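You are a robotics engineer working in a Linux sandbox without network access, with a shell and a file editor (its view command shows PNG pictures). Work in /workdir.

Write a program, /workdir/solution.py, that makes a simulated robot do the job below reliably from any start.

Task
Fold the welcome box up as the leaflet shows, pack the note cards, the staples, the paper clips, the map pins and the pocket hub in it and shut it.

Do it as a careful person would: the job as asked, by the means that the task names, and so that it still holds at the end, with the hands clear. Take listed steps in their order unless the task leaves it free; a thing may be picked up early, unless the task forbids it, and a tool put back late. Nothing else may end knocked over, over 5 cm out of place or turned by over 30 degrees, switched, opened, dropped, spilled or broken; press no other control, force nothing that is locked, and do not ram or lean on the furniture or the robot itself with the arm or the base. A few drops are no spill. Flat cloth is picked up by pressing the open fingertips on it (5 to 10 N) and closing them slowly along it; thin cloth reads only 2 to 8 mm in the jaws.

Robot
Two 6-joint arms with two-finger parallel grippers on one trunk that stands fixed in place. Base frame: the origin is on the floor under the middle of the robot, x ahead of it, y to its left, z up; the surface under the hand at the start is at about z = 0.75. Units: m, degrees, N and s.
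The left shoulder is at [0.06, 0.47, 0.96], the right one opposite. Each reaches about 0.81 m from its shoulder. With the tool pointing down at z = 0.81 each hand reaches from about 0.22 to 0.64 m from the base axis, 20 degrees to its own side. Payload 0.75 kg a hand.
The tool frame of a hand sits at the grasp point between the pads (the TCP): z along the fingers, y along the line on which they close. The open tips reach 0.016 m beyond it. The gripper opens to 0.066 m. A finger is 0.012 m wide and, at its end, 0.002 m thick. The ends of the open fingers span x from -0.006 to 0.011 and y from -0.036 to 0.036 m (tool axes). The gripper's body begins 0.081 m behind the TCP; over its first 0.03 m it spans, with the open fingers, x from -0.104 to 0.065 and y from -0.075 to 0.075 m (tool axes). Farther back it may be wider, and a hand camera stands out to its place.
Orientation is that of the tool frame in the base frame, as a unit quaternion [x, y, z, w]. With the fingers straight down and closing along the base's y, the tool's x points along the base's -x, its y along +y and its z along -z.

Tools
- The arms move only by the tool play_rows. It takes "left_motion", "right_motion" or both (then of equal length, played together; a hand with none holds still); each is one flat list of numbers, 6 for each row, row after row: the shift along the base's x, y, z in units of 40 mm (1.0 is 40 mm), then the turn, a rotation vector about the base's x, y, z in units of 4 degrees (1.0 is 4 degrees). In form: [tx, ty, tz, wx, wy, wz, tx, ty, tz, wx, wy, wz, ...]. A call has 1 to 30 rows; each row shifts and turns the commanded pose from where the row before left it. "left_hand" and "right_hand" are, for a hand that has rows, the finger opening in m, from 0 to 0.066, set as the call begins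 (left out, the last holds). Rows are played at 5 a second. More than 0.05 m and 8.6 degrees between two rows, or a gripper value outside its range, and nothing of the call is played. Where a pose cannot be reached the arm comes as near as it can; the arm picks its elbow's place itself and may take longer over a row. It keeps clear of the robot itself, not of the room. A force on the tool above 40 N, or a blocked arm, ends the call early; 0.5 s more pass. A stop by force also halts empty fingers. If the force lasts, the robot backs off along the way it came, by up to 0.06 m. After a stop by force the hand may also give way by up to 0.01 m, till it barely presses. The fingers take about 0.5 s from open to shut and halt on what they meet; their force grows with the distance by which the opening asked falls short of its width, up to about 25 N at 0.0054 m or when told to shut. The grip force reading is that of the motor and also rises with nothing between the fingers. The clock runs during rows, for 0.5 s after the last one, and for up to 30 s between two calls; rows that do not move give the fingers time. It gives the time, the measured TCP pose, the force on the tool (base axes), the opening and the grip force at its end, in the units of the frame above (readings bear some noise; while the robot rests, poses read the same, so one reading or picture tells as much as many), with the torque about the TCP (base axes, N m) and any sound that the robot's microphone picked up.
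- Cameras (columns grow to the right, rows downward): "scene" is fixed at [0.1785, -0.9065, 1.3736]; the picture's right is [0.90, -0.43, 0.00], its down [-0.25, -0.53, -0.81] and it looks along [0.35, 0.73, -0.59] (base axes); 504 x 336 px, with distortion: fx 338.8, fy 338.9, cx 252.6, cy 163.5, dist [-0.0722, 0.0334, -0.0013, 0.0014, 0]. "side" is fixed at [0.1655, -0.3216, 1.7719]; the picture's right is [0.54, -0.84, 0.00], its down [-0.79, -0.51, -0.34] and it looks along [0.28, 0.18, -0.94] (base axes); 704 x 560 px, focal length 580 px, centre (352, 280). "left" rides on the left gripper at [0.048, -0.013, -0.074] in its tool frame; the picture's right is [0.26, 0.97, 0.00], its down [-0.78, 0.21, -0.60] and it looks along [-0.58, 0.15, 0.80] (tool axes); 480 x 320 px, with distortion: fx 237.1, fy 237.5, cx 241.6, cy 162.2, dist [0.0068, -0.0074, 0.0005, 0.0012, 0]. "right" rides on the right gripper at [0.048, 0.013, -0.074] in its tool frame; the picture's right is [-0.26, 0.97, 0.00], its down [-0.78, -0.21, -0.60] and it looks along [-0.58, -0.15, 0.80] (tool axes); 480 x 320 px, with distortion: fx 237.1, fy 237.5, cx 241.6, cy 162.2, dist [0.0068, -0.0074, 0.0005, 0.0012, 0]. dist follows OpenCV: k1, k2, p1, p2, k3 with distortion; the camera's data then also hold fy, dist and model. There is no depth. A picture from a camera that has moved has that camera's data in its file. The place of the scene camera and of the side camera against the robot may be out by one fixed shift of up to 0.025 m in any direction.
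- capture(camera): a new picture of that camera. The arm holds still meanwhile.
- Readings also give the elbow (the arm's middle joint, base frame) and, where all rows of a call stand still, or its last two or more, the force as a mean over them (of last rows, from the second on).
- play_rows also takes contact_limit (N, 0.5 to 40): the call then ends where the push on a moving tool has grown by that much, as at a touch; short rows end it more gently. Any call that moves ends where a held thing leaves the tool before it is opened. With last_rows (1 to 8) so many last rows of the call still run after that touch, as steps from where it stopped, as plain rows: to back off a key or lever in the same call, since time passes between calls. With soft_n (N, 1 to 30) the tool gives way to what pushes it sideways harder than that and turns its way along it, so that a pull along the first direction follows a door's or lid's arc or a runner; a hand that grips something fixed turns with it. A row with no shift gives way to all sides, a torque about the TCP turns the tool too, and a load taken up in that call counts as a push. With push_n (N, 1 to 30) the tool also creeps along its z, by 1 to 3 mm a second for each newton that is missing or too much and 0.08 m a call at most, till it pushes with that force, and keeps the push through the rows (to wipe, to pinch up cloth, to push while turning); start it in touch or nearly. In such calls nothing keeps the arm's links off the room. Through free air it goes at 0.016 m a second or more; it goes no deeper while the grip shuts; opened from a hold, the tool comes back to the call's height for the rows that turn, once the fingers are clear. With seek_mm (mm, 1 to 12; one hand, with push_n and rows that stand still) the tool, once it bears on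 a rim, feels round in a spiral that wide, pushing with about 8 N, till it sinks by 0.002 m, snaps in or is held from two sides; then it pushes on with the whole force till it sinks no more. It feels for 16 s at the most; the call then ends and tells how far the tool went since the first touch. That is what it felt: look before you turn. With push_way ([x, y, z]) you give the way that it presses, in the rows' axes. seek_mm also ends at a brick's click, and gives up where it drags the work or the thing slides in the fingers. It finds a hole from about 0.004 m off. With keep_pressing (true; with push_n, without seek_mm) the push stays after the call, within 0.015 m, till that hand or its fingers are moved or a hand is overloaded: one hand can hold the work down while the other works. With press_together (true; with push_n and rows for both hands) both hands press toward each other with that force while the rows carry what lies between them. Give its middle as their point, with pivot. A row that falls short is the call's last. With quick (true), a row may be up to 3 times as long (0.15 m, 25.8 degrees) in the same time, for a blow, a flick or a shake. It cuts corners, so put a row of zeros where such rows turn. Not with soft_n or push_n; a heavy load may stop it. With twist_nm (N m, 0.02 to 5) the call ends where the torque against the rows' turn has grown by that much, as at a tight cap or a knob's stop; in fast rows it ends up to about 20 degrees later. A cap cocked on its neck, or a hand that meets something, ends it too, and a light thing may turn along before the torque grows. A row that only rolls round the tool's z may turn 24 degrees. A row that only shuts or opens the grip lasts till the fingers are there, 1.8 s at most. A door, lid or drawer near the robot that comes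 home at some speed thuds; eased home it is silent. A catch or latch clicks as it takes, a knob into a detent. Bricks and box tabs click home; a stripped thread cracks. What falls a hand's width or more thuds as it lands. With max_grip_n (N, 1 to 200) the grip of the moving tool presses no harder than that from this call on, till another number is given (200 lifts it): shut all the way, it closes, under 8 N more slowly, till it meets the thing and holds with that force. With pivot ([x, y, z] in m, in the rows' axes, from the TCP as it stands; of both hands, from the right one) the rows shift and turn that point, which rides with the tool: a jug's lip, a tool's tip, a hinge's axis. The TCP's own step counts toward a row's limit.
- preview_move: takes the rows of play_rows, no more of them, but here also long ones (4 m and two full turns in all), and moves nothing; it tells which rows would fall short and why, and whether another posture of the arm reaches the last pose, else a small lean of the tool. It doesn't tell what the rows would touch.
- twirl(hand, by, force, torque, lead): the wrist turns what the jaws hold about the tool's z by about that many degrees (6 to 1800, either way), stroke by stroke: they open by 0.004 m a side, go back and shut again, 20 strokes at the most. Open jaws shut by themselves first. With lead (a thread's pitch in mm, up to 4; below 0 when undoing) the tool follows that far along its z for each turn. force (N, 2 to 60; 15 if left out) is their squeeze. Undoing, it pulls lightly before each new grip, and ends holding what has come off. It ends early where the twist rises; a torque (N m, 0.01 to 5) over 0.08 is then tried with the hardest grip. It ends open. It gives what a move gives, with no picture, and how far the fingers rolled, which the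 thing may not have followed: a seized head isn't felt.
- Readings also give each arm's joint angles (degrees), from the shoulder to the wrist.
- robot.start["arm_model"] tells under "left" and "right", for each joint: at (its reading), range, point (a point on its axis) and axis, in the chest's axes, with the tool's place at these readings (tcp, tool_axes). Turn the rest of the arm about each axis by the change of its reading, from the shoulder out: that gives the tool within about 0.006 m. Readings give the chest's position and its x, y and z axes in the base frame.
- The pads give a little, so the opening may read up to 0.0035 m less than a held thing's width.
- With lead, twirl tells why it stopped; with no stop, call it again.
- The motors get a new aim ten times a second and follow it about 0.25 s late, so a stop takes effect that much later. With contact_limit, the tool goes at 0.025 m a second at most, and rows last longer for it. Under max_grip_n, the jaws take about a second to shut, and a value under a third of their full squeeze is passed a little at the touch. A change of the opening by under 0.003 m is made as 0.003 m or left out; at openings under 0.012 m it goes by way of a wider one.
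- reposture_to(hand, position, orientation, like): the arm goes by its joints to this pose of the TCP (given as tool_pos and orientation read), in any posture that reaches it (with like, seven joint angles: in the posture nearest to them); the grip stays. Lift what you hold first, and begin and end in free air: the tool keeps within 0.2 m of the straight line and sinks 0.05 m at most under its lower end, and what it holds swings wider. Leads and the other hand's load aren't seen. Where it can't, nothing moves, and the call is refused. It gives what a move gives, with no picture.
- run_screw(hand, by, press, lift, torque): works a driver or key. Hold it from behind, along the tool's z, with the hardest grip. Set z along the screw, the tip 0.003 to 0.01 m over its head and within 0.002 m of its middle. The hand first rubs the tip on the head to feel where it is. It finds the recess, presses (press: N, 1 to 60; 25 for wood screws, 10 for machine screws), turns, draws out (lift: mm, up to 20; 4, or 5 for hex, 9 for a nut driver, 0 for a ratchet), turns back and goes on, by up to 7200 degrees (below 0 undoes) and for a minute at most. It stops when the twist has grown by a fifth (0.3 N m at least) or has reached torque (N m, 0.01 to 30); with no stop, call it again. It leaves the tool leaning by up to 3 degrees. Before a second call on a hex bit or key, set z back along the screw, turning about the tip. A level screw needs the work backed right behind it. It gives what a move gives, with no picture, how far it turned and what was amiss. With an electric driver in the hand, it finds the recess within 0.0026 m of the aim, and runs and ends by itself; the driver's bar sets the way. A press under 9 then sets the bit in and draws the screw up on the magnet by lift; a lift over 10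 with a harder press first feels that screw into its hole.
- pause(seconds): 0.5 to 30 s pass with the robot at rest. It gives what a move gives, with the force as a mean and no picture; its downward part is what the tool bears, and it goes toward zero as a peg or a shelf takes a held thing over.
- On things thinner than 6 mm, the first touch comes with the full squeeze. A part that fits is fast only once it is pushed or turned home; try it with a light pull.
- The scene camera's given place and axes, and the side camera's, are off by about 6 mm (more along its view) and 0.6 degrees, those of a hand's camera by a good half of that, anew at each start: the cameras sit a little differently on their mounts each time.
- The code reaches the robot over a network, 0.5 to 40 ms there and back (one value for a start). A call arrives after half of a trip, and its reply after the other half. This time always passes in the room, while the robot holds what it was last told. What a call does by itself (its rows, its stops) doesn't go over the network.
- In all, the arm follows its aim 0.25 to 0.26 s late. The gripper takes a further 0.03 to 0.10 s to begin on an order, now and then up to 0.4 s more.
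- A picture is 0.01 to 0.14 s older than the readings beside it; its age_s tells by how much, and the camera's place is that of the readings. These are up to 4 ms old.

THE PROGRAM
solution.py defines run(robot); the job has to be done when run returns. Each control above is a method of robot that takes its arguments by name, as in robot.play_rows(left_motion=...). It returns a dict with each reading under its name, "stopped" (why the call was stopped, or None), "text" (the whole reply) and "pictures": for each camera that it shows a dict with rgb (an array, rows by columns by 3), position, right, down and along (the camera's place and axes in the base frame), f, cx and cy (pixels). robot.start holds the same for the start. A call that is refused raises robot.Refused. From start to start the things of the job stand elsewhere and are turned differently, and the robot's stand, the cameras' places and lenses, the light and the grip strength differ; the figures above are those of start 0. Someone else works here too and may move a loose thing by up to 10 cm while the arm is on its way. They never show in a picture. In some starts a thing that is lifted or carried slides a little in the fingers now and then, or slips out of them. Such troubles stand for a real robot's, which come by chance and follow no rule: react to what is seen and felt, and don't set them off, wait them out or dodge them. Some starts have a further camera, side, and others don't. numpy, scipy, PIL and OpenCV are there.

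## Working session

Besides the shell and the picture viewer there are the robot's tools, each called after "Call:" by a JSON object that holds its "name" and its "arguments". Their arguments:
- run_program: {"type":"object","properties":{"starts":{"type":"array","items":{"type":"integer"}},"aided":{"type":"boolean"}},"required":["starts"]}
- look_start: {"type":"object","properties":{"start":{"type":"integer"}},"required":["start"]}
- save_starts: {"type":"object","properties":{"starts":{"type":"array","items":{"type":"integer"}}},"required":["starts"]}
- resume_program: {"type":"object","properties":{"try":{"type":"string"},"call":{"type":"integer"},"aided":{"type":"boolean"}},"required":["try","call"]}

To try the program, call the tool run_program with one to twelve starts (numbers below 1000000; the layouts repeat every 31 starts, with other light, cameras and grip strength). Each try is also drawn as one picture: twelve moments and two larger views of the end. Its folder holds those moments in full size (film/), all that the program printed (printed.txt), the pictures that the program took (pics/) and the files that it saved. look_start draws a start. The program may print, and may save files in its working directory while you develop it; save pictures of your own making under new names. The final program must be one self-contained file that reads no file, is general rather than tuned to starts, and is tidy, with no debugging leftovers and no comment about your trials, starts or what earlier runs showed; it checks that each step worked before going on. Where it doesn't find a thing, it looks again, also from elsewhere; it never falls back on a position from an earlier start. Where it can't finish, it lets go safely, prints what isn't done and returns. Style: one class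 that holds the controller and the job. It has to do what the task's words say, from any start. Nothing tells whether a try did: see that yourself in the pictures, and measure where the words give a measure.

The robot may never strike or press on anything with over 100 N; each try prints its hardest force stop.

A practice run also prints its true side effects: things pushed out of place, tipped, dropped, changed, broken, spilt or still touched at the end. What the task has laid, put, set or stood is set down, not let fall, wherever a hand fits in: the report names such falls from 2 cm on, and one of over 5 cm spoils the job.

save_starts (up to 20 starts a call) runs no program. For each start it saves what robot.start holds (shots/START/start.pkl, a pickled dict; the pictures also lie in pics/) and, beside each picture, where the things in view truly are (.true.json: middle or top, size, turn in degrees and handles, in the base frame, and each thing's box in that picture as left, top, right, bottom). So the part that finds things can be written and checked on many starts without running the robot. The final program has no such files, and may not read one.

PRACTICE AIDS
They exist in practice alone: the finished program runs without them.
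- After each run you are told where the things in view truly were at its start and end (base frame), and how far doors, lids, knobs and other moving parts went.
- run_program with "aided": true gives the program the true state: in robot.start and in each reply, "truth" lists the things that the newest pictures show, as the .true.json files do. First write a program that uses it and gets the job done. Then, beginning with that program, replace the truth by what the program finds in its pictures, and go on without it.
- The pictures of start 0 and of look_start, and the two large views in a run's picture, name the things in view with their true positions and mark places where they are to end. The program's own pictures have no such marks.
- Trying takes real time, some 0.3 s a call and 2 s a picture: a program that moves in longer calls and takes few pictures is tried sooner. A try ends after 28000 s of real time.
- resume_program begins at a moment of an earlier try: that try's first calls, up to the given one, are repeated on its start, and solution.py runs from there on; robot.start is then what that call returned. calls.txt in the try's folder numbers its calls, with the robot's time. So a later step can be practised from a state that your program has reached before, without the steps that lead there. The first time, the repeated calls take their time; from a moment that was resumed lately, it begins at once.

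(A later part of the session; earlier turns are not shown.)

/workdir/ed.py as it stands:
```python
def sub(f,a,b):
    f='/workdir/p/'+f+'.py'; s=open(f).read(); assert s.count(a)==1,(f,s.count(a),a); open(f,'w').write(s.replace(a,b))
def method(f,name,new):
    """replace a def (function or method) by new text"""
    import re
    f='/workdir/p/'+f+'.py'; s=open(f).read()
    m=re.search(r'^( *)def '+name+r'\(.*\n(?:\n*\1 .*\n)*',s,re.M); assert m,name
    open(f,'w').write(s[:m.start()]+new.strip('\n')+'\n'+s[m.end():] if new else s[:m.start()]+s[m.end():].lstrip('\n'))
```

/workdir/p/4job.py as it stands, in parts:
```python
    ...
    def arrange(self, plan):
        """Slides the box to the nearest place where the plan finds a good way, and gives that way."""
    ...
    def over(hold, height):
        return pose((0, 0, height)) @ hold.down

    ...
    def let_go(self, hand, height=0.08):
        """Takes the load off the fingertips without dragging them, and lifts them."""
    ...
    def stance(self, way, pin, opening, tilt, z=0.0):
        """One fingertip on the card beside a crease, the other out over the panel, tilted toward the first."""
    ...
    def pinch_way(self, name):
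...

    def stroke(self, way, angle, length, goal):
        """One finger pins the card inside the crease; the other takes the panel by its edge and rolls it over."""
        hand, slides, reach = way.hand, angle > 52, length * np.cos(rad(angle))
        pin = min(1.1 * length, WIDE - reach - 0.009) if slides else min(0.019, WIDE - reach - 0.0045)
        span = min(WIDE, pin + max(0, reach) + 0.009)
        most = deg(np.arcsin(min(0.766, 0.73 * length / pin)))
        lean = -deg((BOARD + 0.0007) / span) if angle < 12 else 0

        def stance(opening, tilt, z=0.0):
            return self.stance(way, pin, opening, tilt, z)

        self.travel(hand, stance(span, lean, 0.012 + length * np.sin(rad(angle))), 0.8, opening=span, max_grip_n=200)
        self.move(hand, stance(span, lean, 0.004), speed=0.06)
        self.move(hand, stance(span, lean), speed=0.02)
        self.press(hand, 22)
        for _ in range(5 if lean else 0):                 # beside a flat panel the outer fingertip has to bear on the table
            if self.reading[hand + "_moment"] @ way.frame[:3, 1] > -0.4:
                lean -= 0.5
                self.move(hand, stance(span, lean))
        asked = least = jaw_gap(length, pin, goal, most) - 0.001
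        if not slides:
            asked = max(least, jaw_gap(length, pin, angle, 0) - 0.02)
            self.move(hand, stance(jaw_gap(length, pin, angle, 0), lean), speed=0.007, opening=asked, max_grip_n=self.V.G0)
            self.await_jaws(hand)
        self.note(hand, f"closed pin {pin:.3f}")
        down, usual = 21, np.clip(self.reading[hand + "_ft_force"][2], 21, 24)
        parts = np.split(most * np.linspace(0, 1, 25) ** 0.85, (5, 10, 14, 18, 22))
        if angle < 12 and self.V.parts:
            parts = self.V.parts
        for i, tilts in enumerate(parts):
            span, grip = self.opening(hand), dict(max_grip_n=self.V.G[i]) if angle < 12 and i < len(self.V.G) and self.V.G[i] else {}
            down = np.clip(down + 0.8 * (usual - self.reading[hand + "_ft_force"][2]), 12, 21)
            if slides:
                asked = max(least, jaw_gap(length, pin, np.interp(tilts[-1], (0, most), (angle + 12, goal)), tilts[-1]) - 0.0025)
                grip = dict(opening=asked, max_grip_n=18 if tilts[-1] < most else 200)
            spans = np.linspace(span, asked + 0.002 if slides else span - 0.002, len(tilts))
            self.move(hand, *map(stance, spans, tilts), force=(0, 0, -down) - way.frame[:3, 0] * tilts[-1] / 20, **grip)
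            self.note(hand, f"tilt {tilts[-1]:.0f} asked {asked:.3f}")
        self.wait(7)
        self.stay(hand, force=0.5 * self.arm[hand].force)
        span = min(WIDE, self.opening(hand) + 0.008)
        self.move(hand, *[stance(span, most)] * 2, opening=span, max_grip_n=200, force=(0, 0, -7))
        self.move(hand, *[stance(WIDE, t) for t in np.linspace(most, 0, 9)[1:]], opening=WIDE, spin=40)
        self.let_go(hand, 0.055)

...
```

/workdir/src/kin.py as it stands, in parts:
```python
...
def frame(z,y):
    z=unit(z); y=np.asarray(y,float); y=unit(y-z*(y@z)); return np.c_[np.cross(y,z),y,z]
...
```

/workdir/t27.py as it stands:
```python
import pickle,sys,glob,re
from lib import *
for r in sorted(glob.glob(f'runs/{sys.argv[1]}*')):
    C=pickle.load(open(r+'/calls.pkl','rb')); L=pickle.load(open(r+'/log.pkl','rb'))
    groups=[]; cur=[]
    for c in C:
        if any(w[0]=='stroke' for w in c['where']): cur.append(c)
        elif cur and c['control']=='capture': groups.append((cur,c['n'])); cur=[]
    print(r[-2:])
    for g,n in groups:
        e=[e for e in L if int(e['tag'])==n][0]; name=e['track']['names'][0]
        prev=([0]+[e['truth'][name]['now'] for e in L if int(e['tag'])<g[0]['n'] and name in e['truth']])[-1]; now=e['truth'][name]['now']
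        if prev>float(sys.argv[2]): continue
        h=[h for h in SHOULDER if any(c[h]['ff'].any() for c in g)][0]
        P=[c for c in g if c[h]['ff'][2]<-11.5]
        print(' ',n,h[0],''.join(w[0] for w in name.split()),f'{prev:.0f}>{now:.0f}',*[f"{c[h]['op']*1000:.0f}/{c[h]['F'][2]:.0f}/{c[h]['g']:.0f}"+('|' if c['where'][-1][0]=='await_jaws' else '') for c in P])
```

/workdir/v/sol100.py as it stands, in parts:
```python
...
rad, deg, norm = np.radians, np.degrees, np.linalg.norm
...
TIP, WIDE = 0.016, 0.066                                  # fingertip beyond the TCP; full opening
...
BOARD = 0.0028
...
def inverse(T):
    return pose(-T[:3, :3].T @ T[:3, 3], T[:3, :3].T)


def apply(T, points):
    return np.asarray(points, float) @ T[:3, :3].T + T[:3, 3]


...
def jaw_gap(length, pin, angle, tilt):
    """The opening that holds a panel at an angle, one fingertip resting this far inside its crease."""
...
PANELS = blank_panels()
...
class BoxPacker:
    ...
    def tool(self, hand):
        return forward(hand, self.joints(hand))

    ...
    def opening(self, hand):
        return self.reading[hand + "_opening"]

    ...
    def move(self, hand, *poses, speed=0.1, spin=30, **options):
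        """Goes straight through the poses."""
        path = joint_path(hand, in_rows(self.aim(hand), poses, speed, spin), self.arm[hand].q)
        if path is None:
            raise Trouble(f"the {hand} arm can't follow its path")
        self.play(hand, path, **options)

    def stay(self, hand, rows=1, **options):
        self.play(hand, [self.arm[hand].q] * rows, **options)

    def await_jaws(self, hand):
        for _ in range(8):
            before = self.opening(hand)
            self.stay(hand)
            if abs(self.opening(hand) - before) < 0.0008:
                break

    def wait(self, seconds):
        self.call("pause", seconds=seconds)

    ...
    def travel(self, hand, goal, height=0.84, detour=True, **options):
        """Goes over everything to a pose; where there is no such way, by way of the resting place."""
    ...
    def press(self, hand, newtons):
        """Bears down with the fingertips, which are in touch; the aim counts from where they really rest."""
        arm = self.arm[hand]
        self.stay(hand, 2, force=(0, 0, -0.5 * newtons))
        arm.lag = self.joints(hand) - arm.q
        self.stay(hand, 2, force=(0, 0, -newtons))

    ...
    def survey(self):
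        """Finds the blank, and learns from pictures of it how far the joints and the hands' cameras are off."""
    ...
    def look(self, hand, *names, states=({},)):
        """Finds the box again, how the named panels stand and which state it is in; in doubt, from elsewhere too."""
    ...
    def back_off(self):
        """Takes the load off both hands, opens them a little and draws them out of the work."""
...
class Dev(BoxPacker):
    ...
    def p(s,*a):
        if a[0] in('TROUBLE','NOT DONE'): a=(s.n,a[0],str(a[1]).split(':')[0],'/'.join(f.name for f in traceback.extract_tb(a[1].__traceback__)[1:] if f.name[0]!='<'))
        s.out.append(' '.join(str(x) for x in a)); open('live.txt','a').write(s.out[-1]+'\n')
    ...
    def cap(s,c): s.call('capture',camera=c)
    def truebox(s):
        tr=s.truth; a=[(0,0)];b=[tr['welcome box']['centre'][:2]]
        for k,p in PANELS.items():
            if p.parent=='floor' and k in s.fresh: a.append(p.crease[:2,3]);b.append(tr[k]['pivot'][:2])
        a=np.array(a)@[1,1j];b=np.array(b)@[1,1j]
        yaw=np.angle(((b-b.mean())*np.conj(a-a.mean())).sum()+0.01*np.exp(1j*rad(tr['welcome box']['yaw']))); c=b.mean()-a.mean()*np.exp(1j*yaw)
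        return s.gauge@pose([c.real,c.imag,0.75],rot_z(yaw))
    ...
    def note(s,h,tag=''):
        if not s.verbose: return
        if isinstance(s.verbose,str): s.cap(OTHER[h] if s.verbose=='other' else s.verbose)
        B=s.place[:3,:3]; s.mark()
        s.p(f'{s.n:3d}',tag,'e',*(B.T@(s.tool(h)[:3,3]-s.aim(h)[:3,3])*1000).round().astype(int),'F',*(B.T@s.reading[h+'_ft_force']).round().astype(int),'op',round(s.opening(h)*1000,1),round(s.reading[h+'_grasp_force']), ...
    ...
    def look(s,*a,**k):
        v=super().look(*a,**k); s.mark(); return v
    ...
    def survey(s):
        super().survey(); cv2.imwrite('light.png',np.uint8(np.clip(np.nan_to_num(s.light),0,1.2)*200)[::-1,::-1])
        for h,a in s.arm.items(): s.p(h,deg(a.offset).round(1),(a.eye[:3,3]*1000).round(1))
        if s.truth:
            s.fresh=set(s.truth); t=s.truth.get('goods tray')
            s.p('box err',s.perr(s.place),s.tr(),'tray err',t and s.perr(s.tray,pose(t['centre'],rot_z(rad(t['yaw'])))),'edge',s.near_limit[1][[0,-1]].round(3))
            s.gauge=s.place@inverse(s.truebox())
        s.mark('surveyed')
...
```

Call:
{"name": "resume_program", "arguments": {"try": "100_start31", "call": 48, "aided": true}}

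```text
start 31: the program ran to its end; ended at 247 s after 51 calls; force stops 0; side effects: none; picture: runs/106_start31/film.png
truly, at the start (base frame, m): welcome box middle [0.347, -0.19, 0.751], turned 152.0 degrees; note cards middle [0.362, 0.132, 0.763], turned 91.0 degrees; welcome box inside top [0.346, -0.191, 0.753], turned 152.0 degrees; staples middle [0.447, 0.101, 0.762], turned 176.0 degrees; paper clips middle [0.447, 0.167, 0.764], turned -179.0 degrees; map pins middle [0.544, 0.094, 0.764], turned 174.0 degrees; pocket hub middle [0.544, 0.162, 0.762], turned -180.0 degrees; welcome box front wall middle [0.396, -0.096, 0.751], turned to -0.0 degrees (shut 90.0, open 0.0); welcome box wall top middle [0.409, -0.072, 0.751], turned to -0.0 degrees (shut 90.0, open 0.0); welcome box right front ear middle [0.286, -0.036, 0.751], turned to -0.0 degrees (shut 90.0, open 0.0); welcome box right side middle [0.236, -0.131, 0.751], turned to 0.0 degrees (shut 90.0, open 0.0); welcome box inner wall middle [0.422, -0.048, 0.751], turned to -0.0 degrees (shut 90.0, open 0.0); welcome box left front ear middle [0.508, -0.154, 0.751], turned to -0.0 degrees (shut 90.0, open 0.0); welcome box back wall middle [0.297, -0.283, 0.751], turned to -0.0 degrees (shut 90.0, open 0.0); welcome box left side middle [0.458, -0.249, 0.751], turned to 0.0 degrees (shut 90.0, open 0.0); welcome box right back ear middle [0.187, -0.224, 0.751], turned to 0.0 degrees (shut 90.0, open 0.0)
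truly, at the end (base frame, m): welcome box middle [0.336, -0.458, 0.752], turned 145.0 degrees; note cards middle [0.362, 0.132, 0.763], turned 91.0 degrees; welcome box inside top [0.335, -0.46, 0.753], turned 145.0 degrees; staples middle [0.447, 0.101, 0.762], turned 176.0 degrees; paper clips middle [0.447, 0.167, 0.764], turned -179.0 degrees; map pins middle [0.544, 0.094, 0.764], turned 174.0 degrees; pocket hub middle [0.544, 0.162, 0.762], turned -180.0 degrees; welcome box front wall middle [0.397, -0.372, 0.752], turned to -0.0 degrees (shut 90.0, open 0.0); welcome box wall top middle [0.413, -0.349, 0.752], turned to 0.3 degrees (shut 90.0, open 0.0); welcome box left front ear middle [0.501, -0.442, 0.753], turned to -0.0 degrees (shut 90.0, open 0.0); welcome box inner wall middle [0.428, -0.327, 0.752], turned to -0.2 degrees (shut 90.0, open 0.0); welcome box left side middle [0.439, -0.53, 0.753], turned to 3.2 degrees (shut 90.0, open 0.0); welcome box right front ear middle [0.295, -0.298, 0.752], turned to 0.0 degrees (shut 90.0, open 0.0); welcome box right side middle [0.233, -0.386, 0.752], turned to 0.0 degrees (shut 90.0, open 0.0); box leaflet middle [0.717, -0.397, 0.883], turned -94.0 degrees; welcome box back wall middle [0.275, -0.545, 0.751], turned to 0.0 degrees (shut 90.0, open 0.0)
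truly, parts that move: welcome box front wall turns from 90 (shut) to 0 (open) degrees: -0 at the start, -0 to 0.1 on the way, -0 at the end; welcome box wall top turns from 90 (shut) to 0 (open) degrees: -0 at the start, -0 to 0.3 on the way, 0.3 at the end; welcome box right front ear turns from 90 (shut) to 0 (open) degrees: -0 at the start, -0 to -0 on the way, 0 at the end; welcome box right side turns from 90 (shut) to 0 (open) degrees: 0 at the start, 0 to 0 on the way, 0 at the end; welcome box inner wall turns from 90 (shut) to 0 (open) degrees: -0 at the start, -0.2 to -0 on the way, -0.2 at the end; welcome box left front ear turns from 90 (shut) to 0 (open) degrees: -0 at the start, -0 to -0 on the way, -0 at the end; welcome box back wall turns from 90 (shut) to 0 (open) degrees: -0 at the start, -0 to -0 on the way, 0 at the end; welcome box left side turns from 90 (shut) to 0 (open) degrees: 0 at the start, 0 to 3.2 on the way, 3.2 at the end
```

```bash
cd /workdir && for r in 104 105 106; do python3 t27.py $r 12; done
```

```text
31
  67 r ls 0>0 66/21/0 66/24/0 60/17/4 59/20/9| 39/19/0 38/26/0 38/23/0 38/23/0
  97 r wt -0>8 64/28/0 56/18/4 55/20/8| 52/20/7 49/26/8 48/23/8 48/22/8
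31
  70 r ls 0>0 66/21/0 66/24/0 60/17/4 59/20/9| 44/16/0 40/16/0 39/20/0 38/23/0 38/24/0 38/21/0 38/22/0
  105 r wt -0>-1 65/20/0 59/15/6 59/18/8| 48/16/16 46/17/10 40/23/0 39/22/0 39/21/0 38/23/0 41/5/0
31
  67 r ls 0>3 66/21/0 66/24/0 60/17/8 60/20/8| 39/20/0 38/25/0 37/24/0 38/24/0
  99 r wt 0>0 65/22/0 58/15/6 58/19/8| 40/22/0 38/21/0 38/22/0 38/23/0
```

```bash
cd /workdir && cat > p/x.py <<'E'
STATE=('100_start31',48)
def job(d):
    name='left side'; length=0.0475
    for P,G,fx,step,lean in ((22,10,0,3,-3.5),(28,13,0,3,-3.5),(22,10,5,3,-3.5)):
        way=d.arrange(lambda: d.pinch_way(name)); hand=way.hand; pin=0.014
        st=lambda o,t,z=0.0: d.stance(way,pin,o,t,z)
        Fr=way.frame
        def rep(tag):
            d.cap('scene'); T=inverse(Fr)@d.tool(hand); op=d.opening(hand); th=d.truth[name]['now']
            A,B=apply(T,[(0,-way.side*op/2,TIP),(0,way.side*op/2,TIP)])*1000
            t=deg(np.arctan2(T[0,2],-T[2,2])); box=(inverse(Fr)@d.truebox()@PANELS[name].crease)[:2,3]*1000
            d.p(tag,f"{d.reading['t']:.1f} t{t:.1f} roll{deg(T[1,2]):.1f} th{th:.1f} op{op*1000:.1f} g{d.reading[hand+'_grasp_force']}",'A',A.round(1),'box',box.round(1),f'Bup {B[2]-A[2]-47.5*np.sin(rad(th)):.1f}','F',(Fr[:3,:3].T@d.reading[hand+'_ft_force']).round(),'M',(Fr[:3,:3].T@d.reading[hand+'_moment']).round(2))
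        d.travel(hand,st(WIDE,lean,0.012),0.8,opening=WIDE,max_grip_n=200)
        d.move(hand,st(WIDE,lean,0.004),speed=0.06); rep('air')
        d.move(hand,st(WIDE,lean),speed=0.02); d.press(hand,P); rep('press')
        d.move(hand,st(0.0615,lean),speed=0.007,opening=0.04,max_grip_n=G); d.await_jaws(hand); rep('bite'); d.cap(hand)
        for t in np.arange(0,25,step):
            d.move(hand,st(d.opening(hand),t),force=(0,0,-P)-Fr[:3,0]*fx); rep('')
            if d.opening(hand)<0.05: break
        d.stay(hand,force=(0,0,-7)); d.stay(hand,opening=WIDE,max_grip_n=200); d.let_go(hand,0.05)
        d.rescue=True; d.look(hand,name)
        if d.truth[name]['now']>2: break
E
./mk
```

```text
(no output)
```

Call:
{"name": "resume_program", "arguments": {"try": "100_start31", "call": 48, "aided": true}}

```text
start 31: the program ran to its end; ended at 212 s after 80 calls; force stops 0; side effects: none; picture: runs/107_start31/film.png
truly, at the start (base frame, m): welcome box middle [0.347, -0.19, 0.751], turned 152.0 degrees; note cards middle [0.362, 0.132, 0.763], turned 91.0 degrees; welcome box inside top [0.346, -0.191, 0.753], turned 152.0 degrees; staples middle [0.447, 0.101, 0.762], turned 176.0 degrees; paper clips middle [0.447, 0.167, 0.764], turned -179.0 degrees; map pins middle [0.544, 0.094, 0.764], turned 174.0 degrees; pocket hub middle [0.544, 0.162, 0.762], turned -180.0 degrees; welcome box front wall middle [0.396, -0.096, 0.751], turned to -0.0 degrees (shut 90.0, open 0.0); welcome box wall top middle [0.409, -0.072, 0.751], turned to -0.0 degrees (shut 90.0, open 0.0); welcome box right front ear middle [0.286, -0.036, 0.751], turned to -0.0 degrees (shut 90.0, open 0.0); welcome box right side middle [0.236, -0.131, 0.751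], turned to 0.0 degrees (shut 90.0, open 0.0); welcome box inner wall middle [0.422, -0.048, 0.751], turned to -0.0 degrees (shut 90.0, open 0.0); welcome box left front ear middle [0.508, -0.154, 0.751], turned to -0.0 degrees (shut 90.0, open 0.0); welcome box back wall middle [0.297, -0.283, 0.751], turned to -0.0 degrees (shut 90.0, open 0.0); welcome box left side middle [0.458, -0.249, 0.751], turned to 0.0 degrees (shut 90.0, open 0.0); welcome box right back ear middle [0.187, -0.224, 0.751], turned to 0.0 degrees (shut 90.0, open 0.0)
truly, at the end (base frame, m): welcome box middle [0.321, -0.179, 0.752], turned 150.0 degrees; note cards middle [0.362, 0.132, 0.763], turned 91.0 degrees; welcome box inside top [0.32, -0.181, 0.753], turned 150.0 degrees; staples middle [0.447, 0.101, 0.762], turned 176.0 degrees; paper clips middle [0.447, 0.167, 0.764], turned -179.0 degrees; map pins middle [0.544, 0.094, 0.764], turned 174.0 degrees; pocket hub middle [0.544, 0.162, 0.762], turned -180.0 degrees; welcome box left side middle [0.43, -0.242, 0.752], turned to 1.3 degrees (shut 90.0, open 0.0); welcome box left front ear middle [0.483, -0.148, 0.752], turned to 0.0 degrees (shut 90.0, open 0.0); welcome box left back ear middle [0.377, -0.333, 0.752], turned to 0.0 degrees (shut 90.0, open 0.0); welcome box front wall middle [0.374, -0.087, 0.752], turned to 0.1 degrees (shut 90.0, open 0.0); welcome box back wall middle [0.268, -0.271, 0.752], turned to 0.0 degrees (shut 90.0, open 0.0); welcome box wall top middle [0.387, -0.064, 0.752], turned to 0.0 degrees (shut 90.0, open 0.0); goods tray middle [0.46, 0.129, 0.754], turned 88.0 degrees; welcome box inner wall middle [0.401, -0.04, 0.752], turned to -0.0 degrees (shut 90.0, open 0.0); welcome box right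 side middle [0.212, -0.117, 0.752], turned to 0.0 degrees (shut 90.0, open 0.0)
truly, parts that move: welcome box front wall turns from 90 (shut) to 0 (open) degrees: -0 at the start, -0 to 0.1 on the way, 0.1 at the end; welcome box wall top turns from 90 (shut) to 0 (open) degrees: -0 at the start, -0 to -0 on the way, 0 at the end; welcome box right front ear turns from 90 (shut) to 0 (open) degrees: -0 at the start, -0 to -0 on the way, -0 at the end; welcome box right side turns from 90 (shut) to 0 (open) degrees: 0 at the start, 0 to 0 on the way, 0 at the end; welcome box inner wall turns from 90 (shut) to 0 (open) degrees: -0 at the start, -0 to -0 on the way, -0 at the end; welcome box left front ear turns from 90 (shut) to 0 (open) degrees: -0 at the start, -0 to -0 on the way, 0 at the end; welcome box back wall turns from 90 (shut) to 0 (open) degrees: -0 at the start, -0 to -0 on the way, 0 at the end; welcome box left side turns from 90 (shut) to 0 (open) degrees: 0 at the start, 0 to 15.9 on the way, 1.3 at the end
```

```bash
cd /workdir && cat runs/107*/out.txt | tr -s ' '
```

```text
air 150.9 t-3.6 roll0.1 th0.0 op65.9 g0.1 A [-15.2 0.1 5.4] box [0. 0.] Bup -4.1 F [0. 0. 2.] M [-0.04 -0.02 -0.05]
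press 153.6 t-3.0 roll0.7 th0.0 op65.6 g0.0 A [-14.7 -0.9 2.5] box [0. 0.] Bup -3.4 F [ 0. 1. 21.] M [-0.17 -0.66 -0.11]
bite 155.5 t-2.8 roll0.7 th-0.0 op59.1 g7.7 A [-10. -1.1 1.9] box [1.2 0.4] Bup -2.8 F [ 2. 1. 19.] M [-0.12 0.14 0.09]
 156.3 t0.3 roll0.7 th3.6 op58.6 g8.1 A [-9.7 -1.1 1.8] box [1. 0.1] Bup -2.7 F [ 5. 5. 18.] M [-0.13 0.57 0.28]
 157.3 t2.9 roll0.9 th6.7 op58.3 g7.7 A [-10.6 -2.1 1.9] box [ 0.5 -0.9] Bup -2.6 F [ 5. 5. 17.] M [-0.08 0.59 0.06]
 158.1 t5.5 roll0.9 th10.1 op58.1 g7.8 A [-10.4 -2.1 2.2] box [ 0.5 -1.3] Bup -2.8 F [ 6. 4. 18.] M [-0.21 0.65 0.08]
 159.3 t8.1 roll0.2 th0.0 op42.4 g0.1 A [-10.8 -3. 1.9] box [-0.5 -1.7] Bup 6.0 F [ 1. 2. 20.] M [ 0.06 0.4 -0.05]
73 look r 63 0.94 err -0.1 -0.2 0.1 @ 0.341 -0.188 151 
air 173.2 t-3.6 roll0.3 th0.0 op65.9 g0.0 A [-14.1 -0.5 5.7] box [ 0.1 -0.1] Bup -4.2 F [1. 1. 1.] M [-0.05 0.01 -0.05]
press 175.8 t-3.0 roll0.0 th0.0 op65.1 g0.0 A [-13. -1.4 2.1] box [ 0.1 -0.1] Bup -3.4 F [-2. 0. 25.] M [-0.12 -0.74 -0.14]
bite 177.5 t-2.8 roll0.7 th0.0 op57.0 g12.5 A [-7.8 -1.7 1.7] box [ 1.9 -0.1] Bup -2.7 F [ 3. 5. 24.] M [-0.24 0.36 0.13]
 178.3 t-0.3 roll0.7 th3.0 op55.9 g9.0 A [-7.9 -3.1 1.8] box [ 0.4 -1. ] Bup -2.8 F [ 6. 7. 21.] M [0.03 0.66 0.12]
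 179.6 t3.0 roll0.9 th6.8 op55.6 g12.9 A [-8.3 -3.5 1.9] box [ 0.1 -1.7] Bup -2.8 F [ 5. 5. 22.] M [-0.01 0.62 0.05]
 180.3 t5.6 roll0.9 th9.9 op55.4 g12.8 A [-8.8 -3.7 1.9] box [-0.1 -1.9] Bup -2.8 F [ 8. 6. 22.] M [-0.18 0.72 0.19]
 181.1 t8.5 roll0.6 th13.0 op55.1 g12.7 A [-8.7 -3.7 2. ] box [-0.1 -2.4] Bup -2.6 F [ 8. 8. 21.] M [-0.18 0.7 0.1 ]
 181.8 t11.3 roll0.4 th15.9 op55.1 g11.8 A [-8.8 -3.7 2.2] box [-0.1 -2.4] Bup -2.3 F [ 7. 6. 22.] M [-0.16 0.76 0.11]
 183.2 t14.0 roll0.4 th0.5 op39.4 g0.0 A [-8.7 -4.2 2.1] box [-0.1 -2.4] Bup 9.1 F [ 3. 4. 19.] M [-0.04 0.15 -0.11]
102 look r 51 0.98 err -0.4 -0.5 0.1 @ 0.336 -0.187 151 
air 196.6 t-3.5 roll-0.1 th0.5 op65.9 g0.0 A [-13.8 -0.1 4.6] box [0. 0.5] Bup -4.5 F [-0. -1. 1.] M [-0.08 -0.01 0. ]
press 199.2 t-3.5 roll0.0 th0.5 op65.3 g0.1 A [-12.6 0.2 2.5] box [0. 0.5] Bup -4.4 F [-3. -2. 23.] M [-0.08 -0.7 -0.25]
bite 201.7 t-3.0 roll0.4 th0.5 op52.9 g7.7 A [-3.3 -0.3 1.6] box [2. 0.4] Bup -3.2 F [ 3. -0. 21.] M [0.03 0.19 0.09]
 202.4 t-1.2 roll0.3 th2.4 op50.8 g7.0 A [-11. -1.7 1.7] box [-7.6 -1.7] Bup -3.0 F [ 8. 2. 20.] M [0.05 0.5 0.02]
 203.2 t1.8 roll0.2 th5.6 op50.0 g7.6 A [-12.3 -2. 1.8] box [-9.6 -1.7] Bup -3.0 F [ 9. 1. 21.] M [ 0.02 0.54 -0.02]
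 204.1 t4.9 roll0.1 th8.7 op50.0 g7.7 A [-12.8 -2.1 2.1] box [-9.6 -1.7] Bup -3.0 F [ 8. 1. 22.] M [0.05 0.58 0.06]
 205.0 t7.8 roll-0.1 th11.9 op49.7 g8.2 A [-12.6 -2. 2. ] box [-9.7 -1.9] Bup -3.1 F [ 8. 0. 23.] M [0.08 0.54 0.06]
128 look r 47 0.98 err 0.1 -0.2 0.0 @ 0.321 -0.179 150 ls=1
real 73 cpu 3 sim 212.2 calls 128
```

```bash
cd /workdir
python3 - <<'E'
from ed import *
method('4job','stroke','''
    def stroke(self, way, angle, length, goal):
        """One finger pins the card inside the crease; the other takes the panel by its edge and rolls it over."""
        hand, fresh, slides, reach = way.hand, angle < 12, angle > 52, length * np.cos(rad(angle))
        pin = min(1.1 * length, WIDE - reach - 0.009) if slides else min(0.019, WIDE - reach - 0.0045)
        span = min(WIDE, pin + max(0, reach) + 0.009)
        most = deg(np.arcsin(min(0.766, 0.73 * length / pin)))
        lean = -deg((BOARD + 0.0004) / span) * fresh

        def stance(opening, tilt, z=0.0):
            return self.stance(way, pin, opening, tilt, z)

        self.travel(hand, stance(span, lean, 0.012 + length * np.sin(rad(angle))), 0.8, opening=span, max_grip_n=200)
        self.move(hand, stance(span, lean, 0.004), speed=0.06)
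        self.move(hand, stance(span, lean), speed=0.02)
        self.press(hand, 22)
        for _ in range(6 * fresh):                        # beside a flat panel the outer fingertip has to touch the table
            uneven = self.reading[hand + "_moment"] @ way.frame[:3, 1] + 0.1
            self.note(hand, f"lean {lean:.1f} {uneven:.2f}")
            if abs(uneven) < 0.3:
                break
            lean -= 1.3 * uneven
            self.move(hand, stance(span, lean))
        asked = least = jaw_gap(length, pin, goal, most) - 0.001
        if not slides:
            asked = max(least, jaw_gap(length, pin, angle, 0) - 0.02)
            self.move(hand, stance(jaw_gap(length, pin, angle, 0), lean), speed=0.007, opening=asked, max_grip_n=10)
            self.await_jaws(hand)
        self.note(hand, f"closed pin {pin:.3f}")
        down, usual = 21, np.clip(self.reading[hand + "_ft_force"][2], 21, 24)
        for tilts in np.split(most * np.linspace(0, 1, 25) ** 0.85, (5, 10, 14, 18, 22)):
            stiff = fresh and tilts[0] < 20               # a fresh crease resists most just before it gives
            span, grip = self.opening(hand), dict(max_grip_n=10 + 4 * stiff)
            down = np.clip(down + 0.8 * (usual + 2 * stiff - self.reading[hand + "_ft_force"][2]), 12, 21 + 4 * stiff)
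            if slides:
                asked = max(least, jaw_gap(length, pin, np.interp(tilts[-1], (0, most), (angle + 12, goal)), tilts[-1]) - 0.0025)
                grip = dict(opening=asked, max_grip_n=18 if tilts[-1] < most else 200)
            spans = np.linspace(span, asked + 0.002 if slides else span - 0.002, len(tilts))
            self.move(hand, *map(stance, spans, tilts), force=(0, 0, -down) - way.frame[:3, 0] * max(4 * stiff, tilts[-1] / 20), **grip)
            self.note(hand, f"tilt {tilts[-1]:.0f} asked {asked:.3f}")
        self.wait(7)
        self.stay(hand, force=0.5 * self.arm[hand].force)
        span = min(WIDE, self.opening(hand) + 0.008)
        self.move(hand, *[stance(span, most)] * 2, opening=span, max_grip_n=200, force=(0, 0, -7))
        self.move(hand, *[stance(WIDE, t) for t in np.linspace(most, 0, 9)[1:]], opening=WIDE, spin=40)
        self.let_go(hand, 0.055)
''')
sub('4job','dict(max_grip_n=10 + 4 * stiff)','dict(max_grip_n=14 if stiff else 10)')
E
cat > p/x.py <<'E'
STATE=None
def job(d):
    d.survey(); d.rescue=True
    todo=['left side','right side','wall top']
    for name in sorted(todo,key=lambda name: -getattr(d.pinch_way(name), "score", -99)):
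        length = apply(inverse(PANELS[name].crease), np.c_[PANELS[name].outline, PANELS[name].outline[:, 0]])[:, 0].max()+0.047*(name=='wall top')
        try:
            way=d.arrange(lambda: d.pinch_way(name))
            d.stroke(way,0,length,68 if name=='wall top' else 159); d.angle[name]=25
            d.look(way.hand,name)
        except Trouble as t: d.p('TROUBLE',t); d.back_off()
E
./mk
```

```text
(no output)
```

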